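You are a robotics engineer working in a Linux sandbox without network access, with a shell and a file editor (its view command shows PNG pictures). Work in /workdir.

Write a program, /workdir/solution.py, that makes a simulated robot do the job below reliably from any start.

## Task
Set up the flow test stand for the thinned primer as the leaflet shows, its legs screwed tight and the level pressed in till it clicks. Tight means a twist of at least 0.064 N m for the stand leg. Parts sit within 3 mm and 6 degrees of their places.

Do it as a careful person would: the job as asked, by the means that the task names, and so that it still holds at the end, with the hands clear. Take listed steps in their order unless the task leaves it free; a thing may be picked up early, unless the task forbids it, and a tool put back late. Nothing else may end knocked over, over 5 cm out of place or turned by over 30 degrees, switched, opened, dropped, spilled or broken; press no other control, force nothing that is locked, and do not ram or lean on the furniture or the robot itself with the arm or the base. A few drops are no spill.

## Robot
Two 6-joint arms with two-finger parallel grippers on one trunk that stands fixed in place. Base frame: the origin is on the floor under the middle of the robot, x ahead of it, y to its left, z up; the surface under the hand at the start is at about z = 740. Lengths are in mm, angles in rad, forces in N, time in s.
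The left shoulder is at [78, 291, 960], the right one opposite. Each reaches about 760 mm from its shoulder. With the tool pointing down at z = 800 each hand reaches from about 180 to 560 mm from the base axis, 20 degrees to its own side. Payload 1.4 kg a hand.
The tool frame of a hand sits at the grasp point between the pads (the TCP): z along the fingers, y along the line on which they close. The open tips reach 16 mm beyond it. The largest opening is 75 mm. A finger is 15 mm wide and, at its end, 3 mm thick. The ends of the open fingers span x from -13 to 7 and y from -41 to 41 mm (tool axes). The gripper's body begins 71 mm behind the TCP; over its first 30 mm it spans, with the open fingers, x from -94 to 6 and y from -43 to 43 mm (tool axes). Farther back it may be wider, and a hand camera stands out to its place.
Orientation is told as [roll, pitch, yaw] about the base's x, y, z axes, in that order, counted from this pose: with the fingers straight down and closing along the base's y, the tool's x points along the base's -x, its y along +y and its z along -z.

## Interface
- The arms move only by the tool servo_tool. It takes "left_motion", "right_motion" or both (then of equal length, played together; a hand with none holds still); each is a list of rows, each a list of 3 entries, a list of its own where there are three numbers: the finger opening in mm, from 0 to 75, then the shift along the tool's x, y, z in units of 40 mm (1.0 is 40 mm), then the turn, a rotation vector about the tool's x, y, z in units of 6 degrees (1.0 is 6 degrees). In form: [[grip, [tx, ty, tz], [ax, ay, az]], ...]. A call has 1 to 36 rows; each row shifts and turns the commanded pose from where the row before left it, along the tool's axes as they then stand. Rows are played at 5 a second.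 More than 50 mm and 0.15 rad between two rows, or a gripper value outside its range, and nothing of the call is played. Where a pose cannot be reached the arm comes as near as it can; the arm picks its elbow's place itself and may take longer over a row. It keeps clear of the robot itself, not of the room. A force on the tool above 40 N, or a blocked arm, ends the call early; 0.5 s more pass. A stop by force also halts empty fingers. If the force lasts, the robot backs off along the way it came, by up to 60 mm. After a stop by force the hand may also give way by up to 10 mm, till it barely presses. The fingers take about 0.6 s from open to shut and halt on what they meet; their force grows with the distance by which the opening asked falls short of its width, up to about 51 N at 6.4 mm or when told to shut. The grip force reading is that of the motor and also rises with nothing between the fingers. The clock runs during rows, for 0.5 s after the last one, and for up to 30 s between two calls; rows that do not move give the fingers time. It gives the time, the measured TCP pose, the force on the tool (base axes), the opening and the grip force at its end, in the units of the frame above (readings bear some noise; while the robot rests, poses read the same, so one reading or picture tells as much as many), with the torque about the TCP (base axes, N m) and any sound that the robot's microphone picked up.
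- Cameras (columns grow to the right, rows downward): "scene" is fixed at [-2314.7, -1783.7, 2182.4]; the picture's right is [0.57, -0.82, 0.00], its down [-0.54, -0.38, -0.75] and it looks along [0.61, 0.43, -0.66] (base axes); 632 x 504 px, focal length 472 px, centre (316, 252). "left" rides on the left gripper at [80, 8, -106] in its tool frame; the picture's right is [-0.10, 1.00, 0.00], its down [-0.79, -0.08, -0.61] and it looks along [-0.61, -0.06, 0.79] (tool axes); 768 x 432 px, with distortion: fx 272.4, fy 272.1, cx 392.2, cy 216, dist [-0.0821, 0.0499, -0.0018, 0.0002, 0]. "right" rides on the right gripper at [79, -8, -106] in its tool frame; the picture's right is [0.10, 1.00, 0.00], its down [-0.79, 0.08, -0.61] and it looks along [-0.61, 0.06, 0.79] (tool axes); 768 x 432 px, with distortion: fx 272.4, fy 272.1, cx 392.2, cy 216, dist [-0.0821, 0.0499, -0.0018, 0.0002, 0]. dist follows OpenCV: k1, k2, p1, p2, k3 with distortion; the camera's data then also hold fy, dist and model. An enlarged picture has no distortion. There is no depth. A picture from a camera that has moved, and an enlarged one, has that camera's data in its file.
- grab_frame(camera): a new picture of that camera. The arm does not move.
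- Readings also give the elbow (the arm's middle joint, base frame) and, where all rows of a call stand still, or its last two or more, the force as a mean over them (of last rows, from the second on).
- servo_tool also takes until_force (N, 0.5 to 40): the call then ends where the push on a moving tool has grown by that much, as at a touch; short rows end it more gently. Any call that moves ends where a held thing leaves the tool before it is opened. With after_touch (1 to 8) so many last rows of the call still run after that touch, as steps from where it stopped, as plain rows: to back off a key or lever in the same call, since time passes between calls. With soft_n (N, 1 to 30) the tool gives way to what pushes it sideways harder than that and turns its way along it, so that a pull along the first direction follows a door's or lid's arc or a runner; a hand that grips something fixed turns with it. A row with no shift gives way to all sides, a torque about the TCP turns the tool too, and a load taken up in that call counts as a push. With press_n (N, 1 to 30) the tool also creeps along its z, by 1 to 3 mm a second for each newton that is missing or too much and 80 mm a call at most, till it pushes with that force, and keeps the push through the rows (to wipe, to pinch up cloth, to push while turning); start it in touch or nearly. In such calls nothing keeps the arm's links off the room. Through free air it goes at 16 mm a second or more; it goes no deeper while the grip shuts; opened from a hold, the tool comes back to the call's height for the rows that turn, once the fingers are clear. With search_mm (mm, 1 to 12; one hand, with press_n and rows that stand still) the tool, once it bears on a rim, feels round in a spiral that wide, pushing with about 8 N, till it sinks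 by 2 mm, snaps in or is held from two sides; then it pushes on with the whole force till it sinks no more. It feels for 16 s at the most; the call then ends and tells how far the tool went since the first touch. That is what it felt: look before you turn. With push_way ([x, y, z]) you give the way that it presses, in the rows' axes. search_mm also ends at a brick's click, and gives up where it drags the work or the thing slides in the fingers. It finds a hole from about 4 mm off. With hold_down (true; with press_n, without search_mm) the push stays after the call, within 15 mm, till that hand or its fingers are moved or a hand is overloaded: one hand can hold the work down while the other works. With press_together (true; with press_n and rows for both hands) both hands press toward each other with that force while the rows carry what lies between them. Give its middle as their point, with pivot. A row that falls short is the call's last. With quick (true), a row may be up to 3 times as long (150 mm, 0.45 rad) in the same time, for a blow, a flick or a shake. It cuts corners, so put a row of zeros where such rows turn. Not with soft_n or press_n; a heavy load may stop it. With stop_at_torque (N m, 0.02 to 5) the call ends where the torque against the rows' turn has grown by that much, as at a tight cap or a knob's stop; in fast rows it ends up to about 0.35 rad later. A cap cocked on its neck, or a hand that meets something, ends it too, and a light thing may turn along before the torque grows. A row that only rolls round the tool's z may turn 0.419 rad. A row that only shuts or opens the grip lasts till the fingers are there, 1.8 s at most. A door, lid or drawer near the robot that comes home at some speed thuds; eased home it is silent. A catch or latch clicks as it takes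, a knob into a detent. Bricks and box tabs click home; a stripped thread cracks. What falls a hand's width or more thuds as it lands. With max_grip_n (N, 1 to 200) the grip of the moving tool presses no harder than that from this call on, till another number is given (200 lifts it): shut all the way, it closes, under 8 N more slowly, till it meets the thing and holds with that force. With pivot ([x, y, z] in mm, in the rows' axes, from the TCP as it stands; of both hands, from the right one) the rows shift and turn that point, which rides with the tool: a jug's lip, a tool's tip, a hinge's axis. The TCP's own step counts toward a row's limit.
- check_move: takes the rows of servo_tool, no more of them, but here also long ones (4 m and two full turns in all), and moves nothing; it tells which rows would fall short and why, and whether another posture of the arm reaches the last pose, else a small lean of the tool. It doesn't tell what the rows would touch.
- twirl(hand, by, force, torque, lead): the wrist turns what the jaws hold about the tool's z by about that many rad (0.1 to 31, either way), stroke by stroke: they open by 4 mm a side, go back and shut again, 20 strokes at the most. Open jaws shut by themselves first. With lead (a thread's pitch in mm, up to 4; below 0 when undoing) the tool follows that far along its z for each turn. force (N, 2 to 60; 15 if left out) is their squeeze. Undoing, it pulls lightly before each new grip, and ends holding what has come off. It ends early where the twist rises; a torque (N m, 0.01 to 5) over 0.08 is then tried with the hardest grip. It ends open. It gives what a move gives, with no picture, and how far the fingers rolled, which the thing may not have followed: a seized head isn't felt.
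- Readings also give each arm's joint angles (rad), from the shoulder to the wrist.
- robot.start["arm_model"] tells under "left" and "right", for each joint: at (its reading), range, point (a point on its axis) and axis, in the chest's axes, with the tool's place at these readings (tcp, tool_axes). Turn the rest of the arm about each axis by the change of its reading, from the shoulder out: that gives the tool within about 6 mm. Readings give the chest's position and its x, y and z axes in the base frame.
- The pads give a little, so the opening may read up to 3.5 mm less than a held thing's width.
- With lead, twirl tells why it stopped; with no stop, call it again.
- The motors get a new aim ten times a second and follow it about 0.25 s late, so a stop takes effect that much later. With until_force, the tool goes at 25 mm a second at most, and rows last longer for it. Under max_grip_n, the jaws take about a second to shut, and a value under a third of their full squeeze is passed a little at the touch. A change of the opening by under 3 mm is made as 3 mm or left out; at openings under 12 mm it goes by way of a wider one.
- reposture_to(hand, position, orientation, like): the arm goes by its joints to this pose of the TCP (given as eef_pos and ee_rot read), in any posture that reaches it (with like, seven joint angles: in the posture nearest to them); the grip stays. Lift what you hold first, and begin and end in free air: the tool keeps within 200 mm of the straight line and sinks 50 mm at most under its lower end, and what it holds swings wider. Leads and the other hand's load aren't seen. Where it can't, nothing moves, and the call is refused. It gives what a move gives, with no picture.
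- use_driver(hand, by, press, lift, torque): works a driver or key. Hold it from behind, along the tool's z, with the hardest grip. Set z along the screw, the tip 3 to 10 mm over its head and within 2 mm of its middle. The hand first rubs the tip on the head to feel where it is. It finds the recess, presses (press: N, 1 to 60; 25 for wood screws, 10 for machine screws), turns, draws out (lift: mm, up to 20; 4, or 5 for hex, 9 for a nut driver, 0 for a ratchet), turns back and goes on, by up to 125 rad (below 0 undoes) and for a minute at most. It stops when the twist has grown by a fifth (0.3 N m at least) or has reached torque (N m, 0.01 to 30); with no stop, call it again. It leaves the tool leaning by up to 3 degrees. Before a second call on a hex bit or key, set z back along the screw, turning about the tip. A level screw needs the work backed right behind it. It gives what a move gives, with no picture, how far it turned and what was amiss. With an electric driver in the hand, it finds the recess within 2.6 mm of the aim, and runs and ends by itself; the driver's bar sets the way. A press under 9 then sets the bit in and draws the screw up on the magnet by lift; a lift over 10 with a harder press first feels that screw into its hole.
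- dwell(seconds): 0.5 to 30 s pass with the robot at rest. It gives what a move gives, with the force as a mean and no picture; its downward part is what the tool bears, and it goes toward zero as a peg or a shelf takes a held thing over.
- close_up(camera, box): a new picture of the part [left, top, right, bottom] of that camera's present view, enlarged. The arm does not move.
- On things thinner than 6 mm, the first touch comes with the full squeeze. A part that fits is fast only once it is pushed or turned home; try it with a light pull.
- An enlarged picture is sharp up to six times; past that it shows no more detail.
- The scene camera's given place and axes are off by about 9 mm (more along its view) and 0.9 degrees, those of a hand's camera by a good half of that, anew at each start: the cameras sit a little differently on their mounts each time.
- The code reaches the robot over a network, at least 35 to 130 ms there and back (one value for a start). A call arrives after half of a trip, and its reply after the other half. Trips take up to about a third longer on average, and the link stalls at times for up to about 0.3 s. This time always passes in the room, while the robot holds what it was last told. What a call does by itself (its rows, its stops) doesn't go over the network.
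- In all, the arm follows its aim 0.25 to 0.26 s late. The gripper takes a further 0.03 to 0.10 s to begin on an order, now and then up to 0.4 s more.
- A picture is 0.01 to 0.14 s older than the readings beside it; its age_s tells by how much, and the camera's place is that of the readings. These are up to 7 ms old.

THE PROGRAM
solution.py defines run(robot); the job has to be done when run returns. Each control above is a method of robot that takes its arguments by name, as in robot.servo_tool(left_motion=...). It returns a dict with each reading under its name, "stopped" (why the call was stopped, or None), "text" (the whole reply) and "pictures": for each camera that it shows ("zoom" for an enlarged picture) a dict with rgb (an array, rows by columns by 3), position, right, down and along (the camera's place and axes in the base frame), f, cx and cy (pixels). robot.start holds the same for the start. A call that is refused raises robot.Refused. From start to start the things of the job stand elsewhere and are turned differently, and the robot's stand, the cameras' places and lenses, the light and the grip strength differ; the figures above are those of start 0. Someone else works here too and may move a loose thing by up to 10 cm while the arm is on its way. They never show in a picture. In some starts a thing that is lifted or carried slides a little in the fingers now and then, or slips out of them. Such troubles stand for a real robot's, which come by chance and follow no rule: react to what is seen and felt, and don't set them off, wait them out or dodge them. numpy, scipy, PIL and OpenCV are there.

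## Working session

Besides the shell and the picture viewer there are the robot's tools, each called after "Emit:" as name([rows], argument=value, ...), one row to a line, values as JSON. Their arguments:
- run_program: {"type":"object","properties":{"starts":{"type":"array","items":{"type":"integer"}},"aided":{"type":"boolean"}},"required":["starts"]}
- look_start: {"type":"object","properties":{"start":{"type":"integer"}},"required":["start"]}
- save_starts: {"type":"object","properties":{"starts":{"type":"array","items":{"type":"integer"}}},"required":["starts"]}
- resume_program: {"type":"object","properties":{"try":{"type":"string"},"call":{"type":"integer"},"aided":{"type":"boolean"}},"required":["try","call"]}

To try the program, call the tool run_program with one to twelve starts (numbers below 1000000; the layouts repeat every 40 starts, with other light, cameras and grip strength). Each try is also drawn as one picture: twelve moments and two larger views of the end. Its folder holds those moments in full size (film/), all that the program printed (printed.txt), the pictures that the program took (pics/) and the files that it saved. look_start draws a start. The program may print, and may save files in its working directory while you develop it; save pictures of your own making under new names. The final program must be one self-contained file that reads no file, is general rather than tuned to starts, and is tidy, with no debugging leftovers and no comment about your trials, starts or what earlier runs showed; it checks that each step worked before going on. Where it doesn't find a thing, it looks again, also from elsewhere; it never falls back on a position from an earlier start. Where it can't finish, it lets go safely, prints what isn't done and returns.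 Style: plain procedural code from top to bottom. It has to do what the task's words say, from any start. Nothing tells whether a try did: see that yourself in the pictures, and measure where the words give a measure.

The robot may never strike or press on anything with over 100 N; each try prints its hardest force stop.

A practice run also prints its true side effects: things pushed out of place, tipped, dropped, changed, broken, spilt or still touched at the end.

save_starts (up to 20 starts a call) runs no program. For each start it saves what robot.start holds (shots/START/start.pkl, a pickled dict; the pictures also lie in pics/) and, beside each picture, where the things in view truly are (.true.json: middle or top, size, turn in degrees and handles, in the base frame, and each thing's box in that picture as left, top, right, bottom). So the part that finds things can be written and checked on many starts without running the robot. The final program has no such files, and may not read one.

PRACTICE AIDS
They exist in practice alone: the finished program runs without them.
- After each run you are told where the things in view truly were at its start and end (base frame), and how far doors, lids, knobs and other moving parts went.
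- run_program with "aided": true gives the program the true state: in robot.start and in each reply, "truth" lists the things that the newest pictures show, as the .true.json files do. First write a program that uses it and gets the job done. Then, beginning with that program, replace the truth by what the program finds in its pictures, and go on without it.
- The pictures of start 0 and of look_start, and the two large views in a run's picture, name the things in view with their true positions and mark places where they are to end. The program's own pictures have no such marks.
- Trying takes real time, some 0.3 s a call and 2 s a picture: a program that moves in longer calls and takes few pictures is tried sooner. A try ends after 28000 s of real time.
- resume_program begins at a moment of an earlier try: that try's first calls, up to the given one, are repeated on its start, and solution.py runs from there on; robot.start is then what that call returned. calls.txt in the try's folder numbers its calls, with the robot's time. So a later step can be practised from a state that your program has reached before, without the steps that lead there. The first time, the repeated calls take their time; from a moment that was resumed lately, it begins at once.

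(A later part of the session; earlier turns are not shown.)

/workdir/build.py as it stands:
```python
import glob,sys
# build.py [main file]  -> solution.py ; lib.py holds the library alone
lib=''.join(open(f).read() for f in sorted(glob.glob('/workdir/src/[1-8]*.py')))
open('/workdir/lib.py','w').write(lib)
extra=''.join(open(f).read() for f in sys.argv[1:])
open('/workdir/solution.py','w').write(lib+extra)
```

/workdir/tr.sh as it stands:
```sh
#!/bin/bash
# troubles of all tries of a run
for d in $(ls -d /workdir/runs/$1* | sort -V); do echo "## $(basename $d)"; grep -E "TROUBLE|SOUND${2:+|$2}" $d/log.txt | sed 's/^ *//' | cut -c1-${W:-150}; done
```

Emit:
run_program(starts=[110,111,112,113,114,115,116,117,118,199])

```text
start 110: the program ran to its end; ended at 1185 s after 680 calls; force stops 0; side effects: none; picture: runs/070_start110/film.png
truly, at the start (base frame, mm): catch beaker middle [301.0, -45.0, 770.0], turned -131.0 degrees; cup ring middle [490.0, 240.0, 763.0], turned -90.0 degrees; flow cup middle [578.0, 61.0, 773.0], turned 127.0 degrees; paint sieve middle [337.0, -305.0, 754.0], turned -68.0 degrees; stopwatch middle [348.0, 101.0, 749.0], turned 132.0 degrees; stand leg middle [330.0, 290.0, 808.0], turned -90.0 degrees; stand leg middle [330.0, 240.0, 808.0], turned -90.0 degrees; stand leg middle [330.0, 190.0, 808.0], turned -90.0 degrees; bubble level middle [359.0, 23.0, 750.0], turned -90.0 degrees; nozzle seal middle [325.0, -410.0, 757.0], turned -90.0 degrees; air cap middle [400.0, -405.0, 767.0], turned -90.0 degrees
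truly, at the end (base frame, mm): catch beaker middle [479.0, 50.0, 782.0], turned 155.0 degrees; cup ring middle [481.0, 50.0, 868.0], turned -90.0 degrees; flow cup middle [480.0, 50.0, 853.0], turned 112.0 degrees; paint sieve middle [480.0, 51.0, 888.0], turned 28.0 degrees; stopwatch middle [485.0, -55.0, 761.0], turned -90.0 degrees; stand leg middle [457.0, 99.0, 814.0], turned -120.0 degrees; stand leg middle [457.0, 1.0, 814.0], turned -120.0 degrees; stand leg middle [534.0, 50.0, 814.0], turned -30.0 degrees; bubble level middle [433.0, 50.0, 875.0], turned -59.0 degrees; nozzle seal middle [325.0, -410.0, 757.0], turned -90.0 degrees; air cap middle [400.0, -405.0, 767.0], turned -90.0 degrees; valve stem middle [325.0, -480.0, 773.0], turned -90.0 degrees; air baffle middle [400.0, -475.0, 752.0], turned -90.0 degrees; air filter middle [485.0, -425.0, 767.0], turned -90.0 degrees; valve spring middle [325.0, -545.0, 764.0], turned -90.0 degrees; paint nozzle middle [400.0, -545.0, 767.0], turned -90.0 degrees

start 111: the program ran to its end; ended at 1310 s after 748 calls; force stops 0; side effects: none; picture: runs/070_start111/film.png
truly, at the start (base frame, mm): catch beaker middle [486.0, 388.0, 770.0], turned 170.0 degrees; cup ring middle [590.0, 240.0, 763.0], turned -90.0 degrees; flow cup middle [629.0, -258.0, 773.0], turned 66.0 degrees; paint sieve middle [475.0, -278.0, 754.0], turned 76.0 degrees; stopwatch middle [441.0, -32.0, 749.0], turned 109.0 degrees; stand leg middle [430.0, 290.0, 808.0], turned -90.0 degrees; stand leg middle [430.0, 240.0, 808.0], turned -90.0 degrees; stand leg middle [430.0, 190.0, 808.0], turned -90.0 degrees; bubble level middle [418.0, -110.0, 750.0], turned -19.0 degrees; nozzle seal middle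 [425.0, -410.0, 757.0], turned -90.0 degrees
truly, at the end (base frame, mm): catch beaker middle [580.0, 50.0, 782.0], turned 141.0 degrees; cup ring middle [581.0, 50.0, 868.0], turned -90.0 degrees; flow cup middle [580.0, 50.0, 853.0], turned 154.0 degrees; paint sieve middle [580.0, 50.0, 888.0], turned 112.0 degrees; stopwatch middle [586.0, -54.0, 761.0], turned -89.0 degrees; stand leg middle [557.0, 99.0, 814.0], turned -120.0 degrees; stand leg middle [557.0, 1.0, 814.0], turned -124.0 degrees; stand leg middle [634.0, 50.0, 814.0], turned -105.0 degrees; bubble level middle [533.0, 50.0, 875.0], turned 12.0 degrees; nozzle seal middle [425.0, -410.0, 757.0], turned -90.0 degrees; valve stem middle [425.0, -480.0, 773.0], turned -90.0 degrees; air cap middle [500.0, -405.0, 767.0], turned -90.0 degrees; valve spring middle [425.0, -545.0, 764.0], turned -90.0 degrees; air baffle middle [500.0, -475.0, 752.0], turned -90.0 degrees; air filter middle [585.0, -425.0, 767.0], turned -90.0 degrees

start 112: the program ran to its end; ended at 1001 s after 574 calls; force stops 0; side effects: none; picture: runs/070_start112/film.png
truly, at the start (base frame, mm): catch beaker middle [305.0, 105.0, 770.0], turned -158.0 degrees; cup ring middle [490.0, 240.0, 763.0], turned -90.0 degrees; flow cup middle [469.0, -116.0, 773.0], turned 144.0 degrees; paint sieve middle [307.0, -268.0, 754.0], turned -85.0 degrees; stopwatch middle [315.0, -28.0, 749.0], turned -65.0 degrees; stand leg middle [330.0, 290.0, 808.0], turned -90.0 degrees; stand leg middle [330.0, 240.0, 808.0], turned -90.0 degrees; stand leg middle [330.0, 190.0, 808.0], turned -90.0 degrees; bubble level middle [638.0, -176.0, 750.0], turned -60.0 degrees; nozzle seal middle [325.0, -410.0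, 757.0], turned -90.0 degrees; air cap middle [400.0, -405.0, 767.0], turned -90.0 degrees
truly, at the end (base frame, mm): catch beaker middle [481.0, 50.0, 782.0], turned 112.0 degrees; cup ring middle [481.0, 50.0, 868.0], turned -90.0 degrees; flow cup middle [481.0, 50.0, 853.0], turned 159.0 degrees; paint sieve middle [482.0, 51.0, 888.0], turned -100.0 degrees; stopwatch middle [484.0, -54.0, 761.0], turned -91.0 degrees; stand leg middle [457.0, 99.0, 814.0], turned -120.0 degrees; stand leg middle [457.0, 1.0, 814.0], turned -120.0 degrees; stand leg middle [534.0, 50.0, 814.0], turned -30.0 degrees; bubble level middle [433.0, 50.0, 875.0], turned -43.0 degrees; nozzle seal middle [325.0, -410.0, 757.0], turned -90.0 degrees; air cap middle [400.0, -405.0, 767.0], turned -90.0 degrees; valve stem middle [325.0, -480.0, 773.0], turned -90.0 degrees; air baffle middle [400.0, -475.0, 752.0], turned -90.0 degrees; air filter middle [485.0, -425.0, 767.0], turned -90.0 degrees; valve spring middle [325.0, -545.0, 764.0], turned -90.0 degrees; paint nozzle middle [400.0, -545.0, 767.0], turned -90.0 degrees

start 113: the program ran to its end; ended at 1211 s after 740 calls; force stops 0; side effects: none; picture: runs/070_start113/film.png
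truly, at the start (base frame, mm): catch beaker middle [461.0, 22.0, 770.0], turned -18.0 degrees; cup ring middle [590.0, 190.0, 763.0], turned -90.0 degrees; flow cup middle [450.0, -352.0, 773.0], turned -157.0 degrees; paint sieve middle [510.0, -240.0, 762.0], turned -90.0 degrees; stopwatch middle [430.0, -89.0, 749.0], turned -119.0 degrees; stand leg middle [430.0, 240.0, 808.0], turned -90.0 degrees; stand leg middle [430.0, 190.0, 808.0], turned -90.0 degrees; stand leg middle [430.0, 140.0, 808.0], turned -90.0 degrees; bubble level middle [391.0, -162.0, 750.0], turned 123.0 degrees; nozzle seal middle [425.0, -460.0, 757.0], turned -90.0 degrees; air cap middle [500.0, -455.0, 767.0], turned -90.0 degrees; valve stem middle [425.0, -530.0, 773.0], turned -90.0 degrees; air filter middle [585.0, -475.0, 767.0], turned -90.0 degrees; air baffle middle [500.0, -525.0, 752.0], turned -90.0 degrees
truly, at the end (base frame, mm): catch beaker middle [579.0, -1.0, 782.0], turned -48.0 degrees; cup ring middle [581.0, 0.0, 868.0], turned -90.0 degrees; flow cup middle [580.0, 0.0, 853.0], turned -109.0 degrees; paint sieve middle [580.0, 1.0, 888.0], turned -60.0 degrees; stopwatch middle [586.0, -104.0, 761.0], turned -90.0 degrees; stand leg middle [557.0, 49.0, 814.0], turned -105.0 degrees; stand leg middle [557.0, -49.0, 814.0], turned -124.0 degrees; stand leg middle [634.0, 0.0, 814.0], turned -105.0 degrees; bubble level middle [533.0, 0.0, 875.0], turned 138.0 degrees; nozzle seal middle [425.0, -460.0, 757.0], turned -90.0 degrees; valve stem middle [425.0, -530.0, 773.0], turned -90.0 degrees; air cap middle [500.0, -455.0, 767.0], turned -90.0 degrees; air baffle middle [500.0, -525.0, 752.0], turned -90.0 degrees; valve spring middle [425.0, -595.0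, 764.0], turned -90.0 degrees

start 114: the program ran to its end; ended at 1252 s after 704 calls; force stops 0; side effects: none; picture: runs/070_start114/film.png
truly, at the start (base frame, mm): catch beaker middle [349.0, 96.0, 770.0], turned 79.0 degrees; cup ring middle [540.0, 240.0, 763.0], turned -90.0 degrees; flow cup middle [724.0, -220.0, 773.0], turned 47.0 degrees; paint sieve middle [333.0, -216.0, 758.0], turned 167.0 degrees; stopwatch middle [421.0, -59.0, 749.0], turned -112.0 degrees; stand leg middle [380.0, 290.0, 808.0], turned -90.0 degrees; stand leg middle [380.0, 240.0, 808.0], turned -90.0 degrees; stand leg middle [380.0, 190.0, 808.0], turned -90.0 degrees; bubble level middle [466.0, -292.0, 750.0], turned -94.0 degrees; nozzle seal middle [375.0, -410.0, 757.0], turned -90.0 degrees; air cap middle [450.0, -405.0, 767.0], turned -90.0 degrees; valve stem middle [375.0, -480.0, 773.0], turned -90.0 degrees; air filter middle [535.0, -425.0, 767.0], turned -90.0 degrees; air baffle middle [450.0, -475.0, 752.0], turned -90.0 degrees
truly, at the end (base frame, mm): catch beaker middle [531.0, 50.0, 782.0], turned 66.0 degrees; cup ring middle [531.0, 50.0, 868.0], turned -90.0 degrees; flow cup middle [530.0, 50.0, 853.0], turned 78.0 degrees; paint sieve middle [531.0, 50.0, 888.0], turned 138.0 degrees; stopwatch middle [534.0, -56.0, 761.0], turned -90.0 degrees; stand leg middle [507.0, 99.0, 814.0], turned -120.0 degrees; stand leg middle [507.0, 1.0, 814.0], turned -120.0 degrees; stand leg middle [584.0, 50.0, 814.0], turned -105.0 degrees; bubble level middle [483.0, 50.0, 875.0], turned -178.0 degrees; nozzle seal middle [375.0, -410.0, 757.0], turned -90.0 degrees; air cap middle [450.0, -405.0, 767.0], turned -90.0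 degrees; valve stem middle [375.0, -480.0, 773.0], turned -90.0 degrees; air baffle middle [450.0, -475.0, 752.0], turned -90.0 degrees; valve spring middle [375.0, -545.0, 764.0], turned -90.0 degrees; air filter middle [535.0, -425.0, 767.0], turned -90.0 degrees; paint nozzle middle [450.0, -545.0, 767.0], turned -90.0 degrees

start 115: the program ran to its end; ended at 1383 s after 755 calls; force stops 0; side effects: none; picture: runs/070_start115/film.png
truly, at the start (base frame, mm): catch beaker middle [252.0, 81.0, 770.0], turned 54.0 degrees; cup ring middle [440.0, 290.0, 763.0], turned -90.0 degrees; flow cup middle [470.0, -68.0, 773.0], turned 169.0 degrees; paint sieve middle [361.0, -240.0, 754.0], turned 85.0 degrees; stopwatch middle [295.0, -21.0, 749.0], turned 49.0 degrees; stand leg middle [280.0, 340.0, 808.0], turned -90.0 degrees; stand leg middle [280.0, 290.0, 808.0], turned -90.0 degrees; stand leg middle [280.0, 240.0, 808.0], turned -90.0 degrees; bubble level middle [236.0, -110.0, 750.0], turned 117.0 degrees; air cap middle [350.0, -355.0, 767.0], turned -90.0 degrees; nozzle seal middle [275.0, -360.0, 757.0], turned -90.0 degrees; valve stem middle [275.0, -430.0, 773.0], turned -90.0 degrees; air filter middle [435.0, -375.0, 767.0], turned -90.0 degrees; air baffle middle [350.0, -425.0, 752.0], turned -90.0 degrees; valve spring middle [275.0, -495.0, 764.0], turned -90.0 degrees; paint nozzle middle [350.0, -495.0, 767.0], turned -90.0 degrees
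truly, at the end (base frame, mm): catch beaker middle [430.0, 101.0, 782.0], turned 67.0 degrees; cup ring middle [431.0, 100.0, 868.0], turned -90.0 degrees; flow cup middle [430.0, 100.0, 853.0], turned 169.0 degrees; paint sieve middle [430.0, 100.0, 888.0], turned 120.0 degrees; stopwatch middle [435.0, -6.0, 761.0], turned -90.0 degrees; stand leg middle [407.0, 149.0, 814.0], turned -49.0 degrees; stand leg middle [407.0, 51.0, 814.0], turned -166.0 degrees; stand leg middle [484.0, 100.0, 814.0], turned -134.0 degrees; bubble level middle [383.0, 100.0, 875.0], turned 87.0 degrees; air cap middle [350.0, -355.0, 767.0], turned -90.0 degrees; nozzle seal middle [275.0, -360.0, 757.0], turned -90.0 degrees; valve stem middle [275.0, -430.0, 773.0], turned -90.0 degrees; air filter middle [435.0, -375.0, 767.0], turned -90.0 degrees; air baffle middle [350.0, -425.0, 752.0], turned -90.0 degrees; valve spring middle [275.0, -495.0, 764.0], turned -90.0 degrees; paint nozzle middle [350.0, -495.0, 767.0], turned -90.0 degrees

start 116: the program ran to its end; ended at 1190 s after 694 calls; force stops 0; side effects: none; picture: runs/070_start116/film.png
truly, at the start (base frame, mm): catch beaker middle [423.0, 52.0, 770.0], turned 40.0 degrees; cup ring middle [590.0, 190.0, 763.0], turned -90.0 degrees; flow cup middle [560.0, -162.0, 773.0], turned 32.0 degrees; paint sieve middle [433.0, -84.0, 754.0], turned -111.0 degrees; stopwatch middle [508.0, -364.0, 749.0], turned -70.0 degrees; stand leg middle [430.0, 240.0, 808.0], turned -90.0 degrees; stand leg middle [430.0, 190.0, 808.0], turned -90.0 degrees; stand leg middle [430.0, 140.0, 808.0], turned -90.0 degrees; bubble level middle [344.0, -198.0, 750.0], turned -74.0 degrees; nozzle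 seal middle [425.0, -460.0, 757.0], turned -90.0 degrees; air cap middle [500.0, -455.0, 767.0], turned -90.0 degrees; valve stem middle [425.0, -530.0, 773.0], turned -90.0 degrees; air baffle middle [500.0, -525.0, 752.0], turned -90.0 degrees; air filter middle [585.0, -475.0, 767.0], turned -90.0 degrees; valve spring middle [425.0, -595.0, 764.0], turned -90.0 degrees; paint nozzle middle [500.0, -595.0, 767.0], turned -90.0 degrees
truly, at the end (base frame, mm): catch beaker middle [579.0, 1.0, 782.0], turned 57.0 degrees; cup ring middle [581.0, 0.0, 868.0], turned -90.0 degrees; flow cup middle [580.0, 0.0, 853.0], turned 47.0 degrees; paint sieve middle [580.0, 1.0, 888.0], turned -105.0 degrees; stopwatch middle [584.0, -106.0, 761.0], turned -90.0 degrees; stand leg middle [557.0, 49.0, 814.0], turned -105.0 degrees; stand leg middle [557.0, -49.0, 814.0], turned -120.0 degrees; stand leg middle [634.0, 0.0, 814.0], turned -105.0 degrees; bubble level middle [533.0, 0.0, 875.0], turned -75.0 degrees; nozzle seal middle [425.0, -460.0, 757.0], turned -90.0 degrees; air cap middle [500.0, -455.0, 767.0], turned -90.0 degrees; valve stem middle [425.0, -530.0, 773.0], turned -90.0 degrees; air baffle middle [500.0, -525.0, 752.0], turned -90.0 degrees; valve spring middle [425.0, -595.0, 764.0], turned -90.0 degrees

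start 117: the program ran to its end; ended at 1090 s after 591 calls; force stops 0; side effects: none; picture: runs/070_start117/film.png
truly, at the start (base frame, mm): catch beaker middle [356.0, 28.0, 770.0], turned -15.0 degrees; cup ring middle [490.0, 240.0, 763.0], turned -90.0 degrees; flow cup middle [514.0, -253.0, 773.0], turned -42.0 degrees; paint sieve middle [343.0, -134.0, 758.0], turned -173.0 degrees; stopwatch middle [318.0, -44.0, 749.0], turned -82.0 degrees; stand leg middle [330.0, 290.0, 808.0], turned -90.0 degrees; stand leg middle [330.0, 240.0, 808.0], turned -90.0 degrees; stand leg middle [330.0, 190.0, 808.0], turned -90.0 degrees; bubble level middle [698.0, -141.0, 750.0], turned 89.0 degrees; nozzle seal middle [325.0, -410.0, 757.0], turned -90.0 degrees; air cap middle [400.0, -405.0, 767.0], turned -90.0 degrees; valve stem middle [325.0, -480.0, 773.0], turned -90.0 degrees; air filter middle [485.0, -425.0, 767.0], turned -90.0 degrees; air baffle middle [400.0, -475.0, 752.0], turned -90.0 degrees; leaflet middle [715.0, 162.0, 873.0], turned -93.0 degrees; valve spring middle [325.0, -545.0, 764.0], turned -90.0 degrees
truly, at the end (base frame, mm): catch beaker middle [479.0, 51.0, 782.0], turned -120.0 degrees; cup ring middle [480.0, 50.0, 868.0], turned -90.0 degrees; flow cup middle [480.0, 50.0, 853.0], turned -58.0 degrees; paint sieve middle [480.0, 49.0, 888.0], turned -129.0 degrees; stopwatch middle [484.0, -54.0, 761.0], turned -90.0 degrees; stand leg middle [457.0, 99.0, 814.0], turned -120.0 degrees; stand leg middle [457.0, 1.0, 814.0], turned -119.0 degrees; stand leg middle [534.0, 50.0, 814.0], turned -30.0 degrees; bubble level middle [432.0, 50.0, 875.0], turned 163.0 degrees; nozzle seal middle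 [325.0, -410.0, 757.0], turned -90.0 degrees; air cap middle [400.0, -405.0, 767.0], turned -90.0 degrees; valve stem middle [325.0, -480.0, 773.0], turned -90.0 degrees; air baffle middle [400.0, -475.0, 752.0], turned -90.0 degrees; air filter middle [485.0, -425.0, 767.0], turned -90.0 degrees; valve spring middle [325.0, -545.0, 764.0], turned -90.0 degrees; paint nozzle middle [400.0, -545.0, 767.0], turned -90.0 degrees

start 118: the program ran to its end; ended at 1219 s after 705 calls; force stops 0; side effects: none; picture: runs/070_start118/film.png
truly, at the start (base frame, mm): catch beaker middle [384.0, 151.0, 770.0], turned 174.0 degrees; cup ring middle [540.0, 290.0, 763.0], turned -90.0 degrees; flow cup middle [354.0, -203.0, 773.0], turned 112.0 degrees; paint sieve middle [452.0, -209.0, 754.0], turned 90.0 degrees; stopwatch middle [384.0, 63.0, 749.0], turned -32.0 degrees; stand leg middle [380.0, 340.0, 808.0], turned -90.0 degrees; stand leg middle [380.0, 290.0, 808.0], turned -90.0 degrees; stand leg middle [380.0, 240.0, 808.0], turned -90.0 degrees; bubble level middle [584.0, -249.0, 750.0], turned 160.0 degrees; nozzle seal middle [375.0, -360.0, 757.0], turned -90.0 degrees; air cap middle [450.0, -355.0, 767.0], turned -90.0 degrees; valve stem middle [375.0, -430.0, 773.0], turned -90.0 degrees; air filter middle [535.0, -375.0, 767.0], turned -90.0 degrees; air baffle middle [450.0, -425.0, 752.0], turned -90.0 degrees; valve spring middle [375.0, -495.0, 764.0], turned -90.0 degrees; paint nozzle middle [450.0, -495.0, 767.0], turned -90.0 degrees
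truly, at the end (base frame, mm): catch beaker middle [529.0, 100.0, 782.0], turned 143.0 degrees; cup ring middle [531.0, 100.0, 868.0], turned -90.0 degrees; flow cup middle [531.0, 100.0, 853.0], turned 172.0 degrees; paint sieve middle [530.0, 100.0, 888.0], turned 122.0 degrees; stopwatch middle [535.0, -5.0, 761.0], turned -89.0 degrees; stand leg middle [507.0, 149.0, 814.0], turned 154.0 degrees; stand leg middle [507.0, 51.0, 814.0], turned -120.0 degrees; stand leg middle [584.0, 100.0, 814.0], turned -105.0 degrees; bubble level middle [483.0, 100.0, 875.0], turned -154.0 degrees; nozzle seal middle [375.0, -360.0, 757.0], turned -90.0 degrees; valve stem middle [375.0, -430.0, 773.0], turned -90.0 degrees; air cap middle [450.0, -355.0, 767.0], turned -90.0 degrees; air baffle middle [450.0, -425.0, 752.0], turned -90.0 degrees; valve spring middle [375.0, -495.0, 764.0], turned -90.0 degrees; air filter middle [535.0, -375.0, 767.0], turned -90.0 degrees; paint nozzle middle [450.0, -495.0, 767.0], turned -90.0 degrees

start 199: the program ran to its end; ended at 1558 s after 958 calls; force stops 0; side effects: none; picture: runs/070_start199/film.png
truly, at the start (base frame, mm): catch beaker middle [500.0, 77.0, 770.0], turned -67.0 degrees; cup ring middle [640.0, 240.0, 763.0], turned -90.0 degrees; flow cup middle [465.0, -28.0, 773.0], turned 52.0 degrees; paint sieve middle [774.0, -245.0, 754.0], turned -175.0 degrees; stopwatch middle [461.0, -298.0, 749.0], turned 171.0 degrees; stand leg middle [480.0, 290.0, 808.0], turned -90.0 degrees; stand leg middle [480.0, 240.0, 808.0], turned -90.0 degrees; stand leg middle [480.0, 190.0, 808.0], turned -90.0 degrees; bubble level middle [425.0, 49.0, 750.0], turned -61.0 degrees; nozzle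 seal middle [475.0, -410.0, 757.0], turned -90.0 degrees; air cap middle [550.0, -405.0, 767.0], turned -90.0 degrees; valve stem middle [475.0, -480.0, 773.0], turned -90.0 degrees
truly, at the end (base frame, mm): catch beaker middle [630.0, 50.0, 782.0], turned -53.0 degrees; cup ring middle [631.0, 50.0, 868.0], turned -90.0 degrees; flow cup middle [630.0, 51.0, 853.0], turned 67.0 degrees; paint sieve middle [630.0, 51.0, 888.0], turned -137.0 degrees; stopwatch middle [635.0, -54.0, 761.0], turned -90.0 degrees; stand leg middle [607.0, 99.0, 814.0], turned -120.0 degrees; stand leg middle [607.0, 1.0, 814.0], turned -105.0 degrees; stand leg middle [684.0, 50.0, 814.0], turned -90.0 degrees; bubble level middle [583.0, 50.0, 875.0], turned -46.0 degrees; nozzle seal middle [475.0, -410.0, 757.0], turned -90.0 degrees; valve stem middle [475.0, -480.0, 773.0], turned -90.0 degrees; air cap middle [550.0, -405.0, 767.0], turned -90.0 degrees; valve spring middle [475.0, -545.0, 764.0], turned -90.0 degrees; air baffle middle [550.0, -475.0, 752.0], turned -90.0 degrees
```

```bash
cd /workdir; W=260 ./tr.sh 070 "gone|twists|fetch|lose"; grep -h "checkpoint end" runs/070*/log.txt
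```

```text
## 070_start110
fetch cup c30 t35
twists [ 0.03 -0.01 0.04 0.01 0.04 0.05 0.03 0.36 0.32] c167 t321
twists [0.03 0.02 0. 0.02 0.03 0.15 0.16] c256 t496
twists [0.02 0.04 0.03 0.02 0.24 0.16] c339 t669
TROUBLE in inspect the stopwatch is not where it should be c344 t683 
gone: stopwatch
SOUND snap snap c561
## 070_start111
twists [0.07 0.05 0.09 0.01 0.05 0.04 0.05 0.05 0.06 0.03 0.04 0.04 0.04 0.14 0.14] c192 t347
twists [ 0.01 0.03 0.06 0.06 -0.01 0.01 0.02 0.05 0.09 0.12 0.15] c298 t555
twists [ 0.03 -0.01 0.03 0.01 0.02 0.02 0.02 0.07 0.25 0.17] c400 t767
TROUBLE in inspect the beaker is not where it should be c466 t883 
gone: beaker
SOUND snap snap c635
## 070_start112
twists [ 0.07 0.02 -0.01 0.02 0.04 0.04 0.04 0.29 0.22] c127 t252
twists [-0. 0.06 0.02 0.06 0.05 0.19 0.26] c212 t424
twists [0.02 0.04 0.01 0.04 0.26 0.15] c290 t590
SOUND snap snap c459
## 070_start113
twists [0.02 0.02 0.04 0.04 0.01 0.07 0.05 0.03 0.03 0.03 0.05 0.06 0.02 0.04 0.02 0.22 0.29] c184 t344
twists [0.02 0.06 0.05 0.05 0.05 0.03 0.01 0.04 0.41 0.15] c295 t559
twists [ 0.05 0.05 -0.02 0.02 -0.03 0.06 0.03 0.02 0.27 0.23] c402 t759
SOUND snap snap c629
## 070_start114
twists [0.05 0.05 0.04 0.05 0.07 0. 0.07 0.04 0.11 0.01 0.23 0.29] c143 t282
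twists [ 0. 0.03 0.04 0.04 -0.01 0.03 -0. 0.21 0.24] c247 t498
twists [0.04 0.02 0.07 0.03 0.05 0.23 0.13] c332 t674
TROUBLE in inspect the level is not where it should be c463 t871 
gone: level
SOUND snap snap c588
## 070_start115
twists [-0.01 -0.04 0.03 0.01 0.14 0.22] c118 t243
twists [ 0.04 0.05 0.02 -0.01 0.12 0.17 0.22] c224 t442
lose left 0.00
TROUBLE in travel the left arm was stopped: stopped in row 14 (left hand): the held thing left the tool; the commanded pose is now the measured one c239 t471 
gone: leg 3
lose left 0.00
TROUBLE in travel the left arm was stopped: stopped in row 14 (left hand): the held thing left the tool; the commanded pose is now the measured one c289 t566 
gone: leg 3
fetch leg 3 c325 t656
lose left 0.00
TROUBLE in travel the left arm was stopped: stopped in row 8 (left hand): the held thing left the tool; the commanded pose is now the measured one c349 t711 
gone: leg 3
twists [-0. -0.02 -0. 0.01 0.14 0.13 0.12] c470 t961
SOUND snap snap c640
## 070_start116
twists [ 0.02 0.04 0.07 0.02 0.04 -0.01 -0.01 0.09 0.06 0.04 0.02 0.05 0.06 0.05 0.04 0.29 0.19] c172 t310
twists [0.01 0.02 0.02 0.09 0.02 0.09 0.06 0.03 0.06 0.23 0.2 ] c272 t508
twists [0.05 0.03 0.03 0.05 0.04 0.04 0.07 0.05 0.18 0.08 0.14] c377 t719
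SOUND snap stops so far: 1 stopped in row 4 (left hand): the arm snap c584
TROUBLE in bear_down the left arm was stopped: stopped in row 4 (left hand): the arm was blocked (hand on something outside); the commanded pose is now the measured one c584 t1030 
## 070_start117
fetch level c30 t34
twists [ 0.05 0.05 0.01 -0. -0.01 -0. 0.01 0.18 0.18] c162 t351
twists [ 0.04 0.03 0.05 0.02 -0.02 0.23 0.25] c239 t517
twists [0.03 0.01 0.02 0.04 0.2 0.14] c317 t684
SOUND snap snap c478
## 070_start118
twists [0.04 0.03 0.04 0.02 0.05 0.04 0.04 0.03 0.1 0.19 0.28] c139 t261
twists [ 0.03 0.04 0.03 -0. -0.02 -0.01 0.22 0.17] c232 t442
lose left 0.00
TROUBLE in travel the left arm was stopped: stopped in row 4 (left hand): the held thing left the tool; the commanded pose is now the measured one c245 t466 
gone: leg 3
twists [0.07 0. 0.02 0. 0.19 0.22] c358 t721
SOUND snap snap c590
## 070_start199
fetch sieve c30 t33
TROUBLE in take the right hand does not get to its place c47 t92 
fetch sieve c72 t127
TROUBLE in inspect the sieve is not where it should be c119 t212 
gone: sieve
twists [ 0.03 0.04 0.05 0.02 -0.02 0.06 0.05 0.03 0.04 0.01 -0.01 0.04 0.08 0.05 0.1 0.02 0.07 0.02 -0. 0.07 0.06 0.03 -0. 0.01 0.07 0.02 0.06 0.2 0.28] c350 t600
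twists [0.05 0. 0.02 0.03 0.04 0.1 0.04 0.03 0.05 0.05 0. 0.04 0.24 0.14] c478 t826
twists [0.03 0.06 0.04 0.04 0.03 0.06 0.08 0.05 0.09 0.3 0.31] c586 t1028
SOUND snap snap c781
== checkpoint end c666 t1152 mem 381
== checkpoint end c733 t1278 mem 430
== checkpoint end c560 t970 mem 331
== checkpoint end c725 t1179 mem 339
== checkpoint end c689 t1218 mem 432
== checkpoint end c740 t1348 mem 434
== checkpoint end c679 t1158 mem 338
== checkpoint end c576 t1055 mem 460
== checkpoint end c690 t1184 mem 424
== checkpoint end c943 t1523 mem 337
```

```bash
cd /workdir; python3 build.py; awk 'length>120{print FILENAME": "FNR": "length}' solution.py; wc solution.py; python3 -m pyflakes solution.py 2>&1 | head; grep -nE "open\(|pickle|print\(|truth|import " solution.py; head -30 solution.py; cp solution.py solution_v71.py; rm -rf src_v71; cp -r src src_v71
```

```text
 2086 13439 98860 solution.py
python3.13: No module named pyflakes
9:from contextlib import suppress
10:from itertools import chain, islice, product
12:import cv2
13:import numpy as np
14:from numpy.linalg import inv, norm
15:from scipy.spatial import ConvexHull
16:from scipy.spatial.transform import Rotation
2086:        print(f"Stopped, because {trouble}. Not done: {', '.join(step[0] for step in undone()) or 'nothing'}.")
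"""Sets up the flow test stand as its leaflet shows.

The hand cameras find everything by fitting drawings of the parts to the edges
in their pictures. The same fits show where the hands truly are, so each look
also corrects the arms' readings. Lengths are in mm, angles in rad. Poses are
4 x 4 frames in the bench frame: its origin lies on the bench top under the
beaker's seat, with x away from the robot, y to the left and z up.
"""
from contextlib import suppress
from itertools import chain, islice, product

import cv2
import numpy as np
from numpy.linalg import inv, norm
from scipy.spatial import ConvexHull
from scipy.spatial.transform import Rotation

Z = np.array([0.0, 0, 1])
HANDS = ("left", "right")
DICE = np.random.default_rng(0)


# ---------------------------------------------------------------- frames

def shift(x=0.0, y=0.0, z=0.0):
    place = np.stack(np.broadcast_arrays(x, y, z), -1)
    T = np.tile(np.eye(4), place.shape[:-1] + (1, 1))
    T[..., :3, 3] = place
    return T
```

```bash
cd /workdir; grep -nE "^\s*#|  # " solution.py | grep -v -- "-----"
```

```text
333:# What may be wrong in one arm's readings: joint zeros, sag, play, its base and its hand.
1113:# Colours as hue, width of hue, least and most saturation, and most brightness.
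1136:# Each part: the squeeze that it needs, the tilts (degrees) at which it rests, and those at which it may be set down.
1137:# The search for it begins at its hints, and ends in the hollows that may hide it; only a fit in the pictures counts.
1512:    # A slanted pinch on the level is gentle, and holds it however it turns between the fingers.
1600:        # The next attempt follows the way in which the rim of the fit has pushed the part aside.
1722:# Where the left hand goes to overlook the bench (base frame): x, y, z, pitch and heading. The right one mirrors it.
1884:# The stopwatch is let go tipped into a corner of its brackets, from where it falls flat.
1888:# The leaflet's steps: the part, its place, the poses in which to let it go, and how far it has to go straight down.
```

Emit:
run_program(starts=[70,71,72,73,74,75,76,77,78,79])

```text
start 70: the program ran to its end; ended at 1489 s after 855 calls; force stops 0; side effects: none; picture: runs/071_start70/film.png
truly, at the start (base frame, mm): catch beaker middle [301.0, -45.0, 770.0], turned -131.0 degrees; cup ring middle [490.0, 240.0, 763.0], turned -90.0 degrees; flow cup middle [578.0, 61.0, 773.0], turned 127.0 degrees; paint sieve middle [337.0, -305.0, 754.0], turned -68.0 degrees; stopwatch middle [348.0, 100.0, 749.0], turned 132.0 degrees; stand leg middle [330.0, 290.0, 808.0], turned -90.0 degrees; stand leg middle [330.0, 240.0, 808.0], turned -90.0 degrees; stand leg middle [330.0, 190.0, 808.0], turned -90.0 degrees; bubble level middle [360.0, 22.0, 750.0], turned -90.0 degrees; nozzle seal middle [325.0, -410.0, 757.0], turned -90.0 degrees; air cap middle [400.0, -405.0, 767.0], turned -90.0 degrees
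truly, at the end (base frame, mm): catch beaker middle [479.0, 50.0, 782.0], turned 154.0 degrees; cup ring middle [481.0, 50.0, 868.0], turned -90.0 degrees; flow cup middle [481.0, 50.0, 853.0], turned 161.0 degrees; paint sieve middle [481.0, 51.0, 888.0], turned -81.0 degrees; stopwatch middle [485.0, -55.0, 761.0], turned -90.0 degrees; stand leg middle [457.0, 99.0, 814.0], turned -120.0 degrees; stand leg middle [457.0, 1.0, 814.0], turned -66.0 degrees; stand leg middle [534.0, 50.0, 814.0], turned -30.0 degrees; bubble level middle [433.0, 50.0, 875.0], turned -59.0 degrees; nozzle seal middle [325.0, -410.0, 757.0], turned -90.0 degrees; air cap middle [400.0, -405.0, 767.0], turned -90.0 degrees; valve stem middle [325.0, -480.0, 773.0], turned -90.0 degrees; air baffle middle [400.0, -475.0, 752.0], turned -90.0 degrees; air filter middle [485.0, -425.0, 767.0], turned -90.0 degrees; valve spring middle [325.0, -545.0, 764.0], turned -90.0 degrees; paint nozzle middle [400.0, -545.0, 767.0], turned -90.0 degrees

start 71: the program ran to its end; ended at 1235 s after 746 calls; force stops 0; side effects: none; picture: runs/071_start71/film.png
truly, at the start (base frame, mm): catch beaker middle [486.0, 388.0, 770.0], turned 170.0 degrees; cup ring middle [590.0, 240.0, 763.0], turned -90.0 degrees; flow cup middle [629.0, -258.0, 773.0], turned 66.0 degrees; paint sieve middle [475.0, -278.0, 754.0], turned 76.0 degrees; stopwatch middle [441.0, -32.0, 749.0], turned 109.0 degrees; stand leg middle [430.0, 290.0, 808.0], turned -90.0 degrees; stand leg middle [430.0, 240.0, 808.0], turned -90.0 degrees; stand leg middle [430.0, 190.0, 808.0], turned -90.0 degrees; bubble level middle [418.0, -110.0, 750.0], turned -19.0 degrees; nozzle seal middle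 [425.0, -410.0, 757.0], turned -90.0 degrees; air cap middle [500.0, -405.0, 767.0], turned -90.0 degrees; valve stem middle [425.0, -480.0, 773.0], turned -90.0 degrees
truly, at the end (base frame, mm): catch beaker middle [580.0, 51.0, 782.0], turned 95.0 degrees; cup ring middle [581.0, 50.0, 868.0], turned -90.0 degrees; flow cup middle [581.0, 50.0, 853.0], turned 150.0 degrees; paint sieve middle [580.0, 50.0, 888.0], turned 120.0 degrees; stopwatch middle [586.0, -55.0, 761.0], turned -90.0 degrees; stand leg middle [557.0, 99.0, 814.0], turned -120.0 degrees; stand leg middle [557.0, 1.0, 814.0], turned -120.0 degrees; stand leg middle [634.0, 50.0, 814.0], turned -105.0 degrees; bubble level middle [533.0, 50.0, 875.0], turned 11.0 degrees; nozzle seal middle [425.0, -410.0, 757.0], turned -90.0 degrees; valve stem middle [425.0, -480.0, 773.0], turned -90.0 degrees; air cap middle [500.0, -405.0, 767.0], turned -90.0 degrees; valve spring middle [425.0, -545.0, 764.0], turned -90.0 degrees; air baffle middle [500.0, -475.0, 752.0], turned -90.0 degrees; air filter middle [585.0, -425.0, 767.0], turned -90.0 degrees; paint nozzle middle [500.0, -545.0, 767.0], turned -90.0 degrees

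start 72: the program ran to its end; ended at 1060 s after 610 calls; force stops 0; side effects: none; picture: runs/071_start72/film.png
truly, at the start (base frame, mm): catch beaker middle [306.0, 105.0, 770.0], turned -158.0 degrees; cup ring middle [490.0, 240.0, 763.0], turned -90.0 degrees; flow cup middle [469.0, -116.0, 773.0], turned 144.0 degrees; paint sieve middle [306.0, -269.0, 754.0], turned -85.0 degrees; stopwatch middle [315.0, -28.0, 749.0], turned -65.0 degrees; stand leg middle [330.0, 290.0, 808.0], turned -90.0 degrees; stand leg middle [330.0, 240.0, 808.0], turned -90.0 degrees; stand leg middle [330.0, 190.0, 808.0], turned -90.0 degrees; bubble level middle [638.0, -176.0, 750.0], turned -60.0 degrees; nozzle seal middle [325.0, -410.0, 757.0], turned -90.0 degrees; air cap middle [400.0, -405.0, 767.0], turned -90.0 degrees; leaflet middle [679.0, 102.0, 873.0], turned -91.0 degrees; valve stem middle [325.0, -480.0, 773.0], turned -90.0 degrees; air filter middle [485.0, -425.0, 767.0], turned -90.0 degrees; air baffle middle [400.0, -475.0, 752.0], turned -90.0 degrees
truly, at the end (base frame, mm): catch beaker middle [480.0, 50.0, 782.0], turned 112.0 degrees; cup ring middle [481.0, 50.0, 868.0], turned -90.0 degrees; flow cup middle [480.0, 50.0, 853.0], turned 159.0 degrees; paint sieve middle [480.0, 50.0, 888.0], turned -100.0 degrees; stopwatch middle [485.0, -55.0, 761.0], turned -91.0 degrees; stand leg middle [457.0, 99.0, 814.0], turned -121.0 degrees; stand leg middle [457.0, 1.0, 814.0], turned -120.0 degrees; stand leg middle [534.0, 50.0, 814.0], turned -105.0 degrees; bubble level middle [433.0, 50.0, 875.0], turned -43.0 degrees; nozzle seal middle [325.0, -410.0, 757.0], turned -90.0 degrees; air cap middle [400.0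, -405.0, 767.0], turned -90.0 degrees; valve stem middle [325.0, -480.0, 773.0], turned -90.0 degrees; air baffle middle [400.0, -475.0, 752.0], turned -90.0 degrees; air filter middle [485.0, -425.0, 767.0], turned -90.0 degrees; valve spring middle [325.0, -545.0, 764.0], turned -90.0 degrees; paint nozzle middle [400.0, -545.0, 767.0], turned -90.0 degrees

start 73: the program ran to its end; ended at 1163 s after 697 calls; force stops 0; side effects: none; picture: runs/071_start73/film.png
truly, at the start (base frame, mm): catch beaker middle [461.0, 22.0, 770.0], turned -18.0 degrees; cup ring middle [590.0, 190.0, 763.0], turned -90.0 degrees; flow cup middle [450.0, -352.0, 773.0], turned -157.0 degrees; paint sieve middle [510.0, -240.0, 762.0], turned -90.0 degrees; stopwatch middle [430.0, -89.0, 749.0], turned -119.0 degrees; stand leg middle [430.0, 240.0, 808.0], turned -90.0 degrees; stand leg middle [430.0, 190.0, 808.0], turned -90.0 degrees; stand leg middle [430.0, 140.0, 808.0], turned -90.0 degrees; bubble level middle [391.0, -162.0, 750.0], turned 123.0 degrees; nozzle seal middle [425.0, -460.0, 757.0], turned -90.0 degrees; air cap middle [500.0, -455.0, 767.0], turned -90.0 degrees; valve stem middle [425.0, -530.0, 773.0], turned -90.0 degrees; air filter middle [585.0, -475.0, 767.0], turned -90.0 degrees; air baffle middle [500.0, -525.0, 752.0], turned -90.0 degrees
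truly, at the end (base frame, mm): catch beaker middle [581.0, 1.0, 782.0], turned -47.0 degrees; cup ring middle [581.0, 0.0, 868.0], turned -90.0 degrees; flow cup middle [580.0, 0.0, 853.0], turned -97.0 degrees; paint sieve middle [581.0, 1.0, 888.0], turned -58.0 degrees; stopwatch middle [585.0, -105.0, 761.0], turned -91.0 degrees; stand leg middle [557.0, 49.0, 814.0], turned -106.0 degrees; stand leg middle [557.0, -49.0, 814.0], turned -120.0 degrees; stand leg middle [634.0, 0.0, 814.0], turned -105.0 degrees; bubble level middle [533.0, 0.0, 875.0], turned 138.0 degrees; nozzle seal middle [425.0, -460.0, 757.0], turned -90.0 degrees; valve stem middle [425.0, -530.0, 773.0], turned -90.0 degrees; air cap middle [500.0, -455.0, 767.0], turned -90.0 degrees; air baffle middle [500.0, -525.0, 752.0], turned -90.0 degrees; valve spring middle [425.0, -595.0, 764.0], turned -90.0 degrees

start 74: the program ran to its end; ended at 1038 s after 623 calls; force stops 0; side effects: none; picture: runs/071_start74/film.png
truly, at the start (base frame, mm): catch beaker middle [349.0, 96.0, 770.0], turned 79.0 degrees; cup ring middle [540.0, 240.0, 763.0], turned -90.0 degrees; flow cup middle [724.0, -220.0, 773.0], turned 47.0 degrees; paint sieve middle [333.0, -216.0, 758.0], turned 167.0 degrees; stopwatch middle [421.0, -59.0, 749.0], turned -112.0 degrees; stand leg middle [380.0, 290.0, 808.0], turned -90.0 degrees; stand leg middle [380.0, 240.0, 808.0], turned -90.0 degrees; stand leg middle [380.0, 190.0, 808.0], turned -90.0 degrees; bubble level middle [466.0, -292.0, 750.0], turned -94.0 degrees; nozzle seal middle [375.0, -410.0, 757.0], turned -90.0 degrees; air cap middle [450.0, -405.0, 767.0], turned -90.0 degrees; valve stem middle [375.0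, -480.0, 773.0], turned -90.0 degrees; air filter middle [535.0, -425.0, 767.0], turned -90.0 degrees; air baffle middle [450.0, -475.0, 752.0], turned -90.0 degrees
truly, at the end (base frame, mm): catch beaker middle [531.0, 51.0, 782.0], turned 59.0 degrees; cup ring middle [531.0, 50.0, 868.0], turned -90.0 degrees; flow cup middle [530.0, 49.0, 853.0], turned 61.0 degrees; paint sieve middle [530.0, 49.0, 888.0], turned 138.0 degrees; stopwatch middle [534.0, -55.0, 761.0], turned -89.0 degrees; stand leg middle [507.0, 99.0, 814.0], turned -121.0 degrees; stand leg middle [507.0, 1.0, 814.0], turned -120.0 degrees; stand leg middle [584.0, 50.0, 814.0], turned -106.0 degrees; bubble level middle [483.0, 50.0, 875.0], turned -49.0 degrees; nozzle seal middle [375.0, -410.0, 757.0], turned -90.0 degrees; air cap middle [450.0, -405.0, 767.0], turned -90.0 degrees; valve stem middle [375.0, -480.0, 773.0], turned -90.0 degrees; air baffle middle [450.0, -475.0, 752.0], turned -90.0 degrees; valve spring middle [375.0, -545.0, 764.0], turned -90.0 degrees; air filter middle [535.0, -425.0, 767.0], turned -90.0 degrees; paint nozzle middle [450.0, -545.0, 767.0], turned -90.0 degrees

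start 75: the program ran to its end; ended at 1097 s after 635 calls; force stops 0; side effects: none; picture: runs/071_start75/film.png
truly, at the start (base frame, mm): catch beaker middle [252.0, 81.0, 770.0], turned 54.0 degrees; cup ring middle [440.0, 290.0, 763.0], turned -90.0 degrees; flow cup middle [470.0, -68.0, 773.0], turned 169.0 degrees; paint sieve middle [361.0, -240.0, 754.0], turned 85.0 degrees; stopwatch middle [295.0, -21.0, 749.0], turned 49.0 degrees; stand leg middle [280.0, 340.0, 808.0], turned -90.0 degrees; stand leg middle [280.0, 290.0, 808.0], turned -90.0 degrees; stand leg middle [280.0, 240.0, 808.0], turned -90.0 degrees; bubble level middle [236.0, -110.0, 750.0], turned 117.0 degrees; air cap middle [350.0, -355.0, 767.0], turned -90.0 degrees; nozzle seal middle [275.0, -360.0, 757.0], turned -90.0 degrees; valve stem middle [275.0, -430.0, 773.0], turned -90.0 degrees; air filter middle [435.0, -375.0, 767.0], turned -90.0 degrees; air baffle middle [350.0, -425.0, 752.0], turned -90.0 degrees; valve spring middle [275.0, -495.0, 764.0], turned -90.0 degrees; paint nozzle middle [350.0, -495.0, 767.0], turned -90.0 degrees
truly, at the end (base frame, mm): catch beaker middle [430.0, 100.0, 782.0], turned 72.0 degrees; cup ring middle [431.0, 100.0, 868.0], turned -90.0 degrees; flow cup middle [430.0, 100.0, 853.0], turned 169.0 degrees; paint sieve middle [431.0, 101.0, 888.0], turned 120.0 degrees; stopwatch middle [435.0, -5.0, 761.0], turned -89.0 degrees; stand leg middle [407.0, 149.0, 814.0], turned -164.0 degrees; stand leg middle [407.0, 51.0, 814.0], turned -164.0 degrees; stand leg middle [484.0, 100.0, 814.0], turned -137.0 degrees; bubble level middle [383.0, 100.0, 875.0], turned 87.0 degrees; air cap middle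 [350.0, -355.0, 767.0], turned -90.0 degrees; nozzle seal middle [275.0, -360.0, 757.0], turned -90.0 degrees; valve stem middle [275.0, -430.0, 773.0], turned -90.0 degrees; air filter middle [435.0, -375.0, 767.0], turned -90.0 degrees; air baffle middle [350.0, -425.0, 752.0], turned -90.0 degrees; valve spring middle [275.0, -495.0, 764.0], turned -90.0 degrees; paint nozzle middle [350.0, -495.0, 767.0], turned -90.0 degrees

start 76: the program ran to its end; ended at 1622 s after 921 calls; force stops 0; side effects: none; picture: runs/071_start76/film.png
truly, at the start (base frame, mm): catch beaker middle [423.0, 52.0, 770.0], turned 40.0 degrees; cup ring middle [590.0, 190.0, 763.0], turned -90.0 degrees; flow cup middle [560.0, -162.0, 773.0], turned 32.0 degrees; paint sieve middle [433.0, -84.0, 754.0], turned -111.0 degrees; stopwatch middle [508.0, -364.0, 749.0], turned -70.0 degrees; stand leg middle [430.0, 240.0, 808.0], turned -90.0 degrees; stand leg middle [430.0, 190.0, 808.0], turned -90.0 degrees; stand leg middle [430.0, 140.0, 808.0], turned -90.0 degrees; bubble level middle [344.0, -198.0, 750.0], turned -74.0 degrees; nozzle seal middle [425.0, -460.0, 757.0], turned -90.0 degrees; air cap middle [500.0, -455.0, 767.0], turned -90.0 degrees; valve stem middle [425.0, -530.0, 773.0], turned -90.0 degrees; air filter middle [585.0, -475.0, 767.0], turned -90.0 degrees; air baffle middle [500.0, -525.0, 752.0], turned -90.0 degrees; valve spring middle [425.0, -595.0, 764.0], turned -90.0 degrees
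truly, at the end (base frame, mm): catch beaker middle [580.0, 1.0, 782.0], turned 56.0 degrees; cup ring middle [581.0, 0.0, 868.0], turned -90.0 degrees; flow cup middle [581.0, 0.0, 853.0], turned -34.0 degrees; paint sieve middle [581.0, 1.0, 888.0], turned -105.0 degrees; stopwatch middle [585.0, -105.0, 761.0], turned -90.0 degrees; stand leg middle [557.0, 49.0, 814.0], turned -105.0 degrees; stand leg middle [557.0, -49.0, 814.0], turned -105.0 degrees; stand leg middle [634.0, 0.0, 814.0], turned -114.0 degrees; bubble level middle [533.0, 0.0, 875.0], turned -76.0 degrees; nozzle seal middle [425.0, -460.0, 757.0], turned -90.0 degrees; air cap middle [500.0, -455.0, 767.0], turned -90.0 degrees; valve stem middle [425.0, -530.0, 773.0], turned -90.0 degrees; air baffle middle [500.0, -525.0, 752.0], turned -90.0 degrees; valve spring middle [425.0, -595.0, 764.0], turned -90.0 degrees

start 77: the program ran to its end; ended at 1218 s after 736 calls; force stops 0; side effects: none; picture: runs/071_start77/film.png
truly, at the start (base frame, mm): catch beaker middle [356.0, 28.0, 770.0], turned -15.0 degrees; cup ring middle [490.0, 240.0, 763.0], turned -90.0 degrees; flow cup middle [514.0, -253.0, 773.0], turned -42.0 degrees; paint sieve middle [343.0, -134.0, 758.0], turned -173.0 degrees; stopwatch middle [318.0, -44.0, 749.0], turned -82.0 degrees; stand leg middle [330.0, 290.0, 808.0], turned -90.0 degrees; stand leg middle [330.0, 240.0, 808.0], turned -90.0 degrees; stand leg middle [330.0, 190.0, 808.0], turned -90.0 degrees; bubble level middle [698.0, -141.0, 750.0], turned 89.0 degrees; nozzle seal middle [325.0, -410.0, 757.0], turned -90.0 degrees; air cap middle [400.0, -405.0, 767.0], turned -90.0 degrees; valve stem middle [325.0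, -480.0, 773.0], turned -90.0 degrees; air filter middle [485.0, -425.0, 767.0], turned -90.0 degrees; air baffle middle [400.0, -475.0, 752.0], turned -90.0 degrees; valve spring middle [325.0, -545.0, 764.0], turned -90.0 degrees
truly, at the end (base frame, mm): catch beaker middle [480.0, 50.0, 782.0], turned -121.0 degrees; cup ring middle [481.0, 50.0, 868.0], turned -90.0 degrees; flow cup middle [481.0, 50.0, 853.0], turned -57.0 degrees; paint sieve middle [480.0, 50.0, 888.0], turned -129.0 degrees; stopwatch middle [486.0, -55.0, 761.0], turned -90.0 degrees; stand leg middle [457.0, 99.0, 814.0], turned -120.0 degrees; stand leg middle [457.0, 1.0, 814.0], turned -121.0 degrees; stand leg middle [534.0, 50.0, 814.0], turned -90.0 degrees; bubble level middle [433.0, 50.0, 875.0], turned 104.0 degrees; nozzle seal middle [325.0, -410.0, 757.0], turned -90.0 degrees; air cap middle [400.0, -405.0, 767.0], turned -90.0 degrees; valve stem middle [325.0, -480.0, 773.0], turned -90.0 degrees; air filter middle [485.0, -425.0, 767.0], turned -90.0 degrees; air baffle middle [400.0, -475.0, 752.0], turned -90.0 degrees; valve spring middle [325.0, -545.0, 764.0], turned -90.0 degrees; paint nozzle middle [400.0, -545.0, 767.0], turned -90.0 degrees

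start 78: the program ran to its end; ended at 1082 s after 685 calls; force stops 0; side effects: none; picture: runs/071_start78/film.png
truly, at the start (base frame, mm): catch beaker middle [384.0, 151.0, 770.0], turned 174.0 degrees; cup ring middle [540.0, 290.0, 763.0], turned -90.0 degrees; flow cup middle [354.0, -203.0, 773.0], turned 112.0 degrees; paint sieve middle [452.0, -209.0, 754.0], turned 90.0 degrees; stopwatch middle [384.0, 63.0, 749.0], turned -32.0 degrees; stand leg middle [380.0, 340.0, 808.0], turned -90.0 degrees; stand leg middle [380.0, 290.0, 808.0], turned -90.0 degrees; stand leg middle [380.0, 240.0, 808.0], turned -90.0 degrees; bubble level middle [584.0, -249.0, 750.0], turned 160.0 degrees; nozzle seal middle [375.0, -360.0, 757.0], turned -90.0 degrees; air cap middle [450.0, -355.0, 767.0], turned -90.0 degrees; valve stem middle [375.0, -430.0, 773.0], turned -90.0 degrees; air filter middle [535.0, -375.0, 767.0], turned -90.0 degrees; air baffle middle [450.0, -425.0, 752.0], turned -90.0 degrees; valve spring middle [375.0, -495.0, 764.0], turned -90.0 degrees
truly, at the end (base frame, mm): catch beaker middle [531.0, 101.0, 782.0], turned 143.0 degrees; cup ring middle [531.0, 100.0, 868.0], turned -90.0 degrees; flow cup middle [530.0, 100.0, 853.0], turned 172.0 degrees; paint sieve middle [530.0, 100.0, 888.0], turned 111.0 degrees; stopwatch middle [534.0, -5.0, 761.0], turned -90.0 degrees; stand leg middle [507.0, 149.0, 814.0], turned -121.0 degrees; stand leg middle [507.0, 51.0, 814.0], turned -120.0 degrees; stand leg middle [584.0, 100.0, 814.0], turned -105.0 degrees; bubble level middle [483.0, 100.0, 875.0], turned -154.0 degrees; nozzle seal middle [375.0, -360.0, 757.0], turned -90.0 degrees; valve stem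 middle [375.0, -430.0, 773.0], turned -90.0 degrees; air cap middle [450.0, -355.0, 767.0], turned -90.0 degrees; air baffle middle [450.0, -425.0, 752.0], turned -90.0 degrees; valve spring middle [375.0, -495.0, 764.0], turned -90.0 degrees; air filter middle [535.0, -375.0, 767.0], turned -90.0 degrees; paint nozzle middle [450.0, -495.0, 767.0], turned -90.0 degrees

start 79: the program ran to its end; ended at 2754 s after 1932 calls; force stops 0; side effects: none; picture: runs/071_start79/film.png
truly, at the start (base frame, mm): catch beaker middle [500.0, 77.0, 770.0], turned -67.0 degrees; cup ring middle [640.0, 240.0, 763.0], turned -90.0 degrees; flow cup middle [465.0, -28.0, 773.0], turned 52.0 degrees; paint sieve middle [774.0, -245.0, 754.0], turned -175.0 degrees; stopwatch middle [461.0, -298.0, 749.0], turned 171.0 degrees; stand leg middle [480.0, 290.0, 808.0], turned -90.0 degrees; stand leg middle [480.0, 240.0, 808.0], turned -90.0 degrees; stand leg middle [480.0, 190.0, 808.0], turned -90.0 degrees; bubble level middle [425.0, 49.0, 750.0], turned -61.0 degrees; nozzle seal middle [475.0, -410.0, 757.0], turned -90.0 degrees; air cap middle [550.0, -405.0, 767.0], turned -90.0 degrees
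truly, at the end (base frame, mm): catch beaker middle [630.0, 50.0, 782.0], turned -64.0 degrees; cup ring middle [631.0, 50.0, 868.0], turned -90.0 degrees; flow cup middle [631.0, 50.0, 853.0], turned 67.0 degrees; paint sieve middle [630.0, 50.0, 888.0], turned 120.0 degrees; stopwatch middle [634.0, -55.0, 761.0], turned -90.0 degrees; stand leg middle [607.0, 99.0, 814.0], turned -120.0 degrees; stand leg middle [607.0, 1.0, 814.0], turned -105.0 degrees; stand leg middle [684.0, 50.0, 814.0], turned -105.0 degrees; bubble level middle [583.0, 50.0, 875.0], turned -46.0 degrees; nozzle seal middle [475.0, -410.0, 757.0], turned -90.0 degrees; valve stem middle [475.0, -480.0, 773.0], turned -90.0 degrees; air cap middle [550.0, -405.0, 767.0], turned -90.0 degrees; valve spring middle [475.0, -545.0, 764.0], turned -90.0 degrees; air baffle middle [550.0, -475.0, 752.0], turned -90.0 degrees
```

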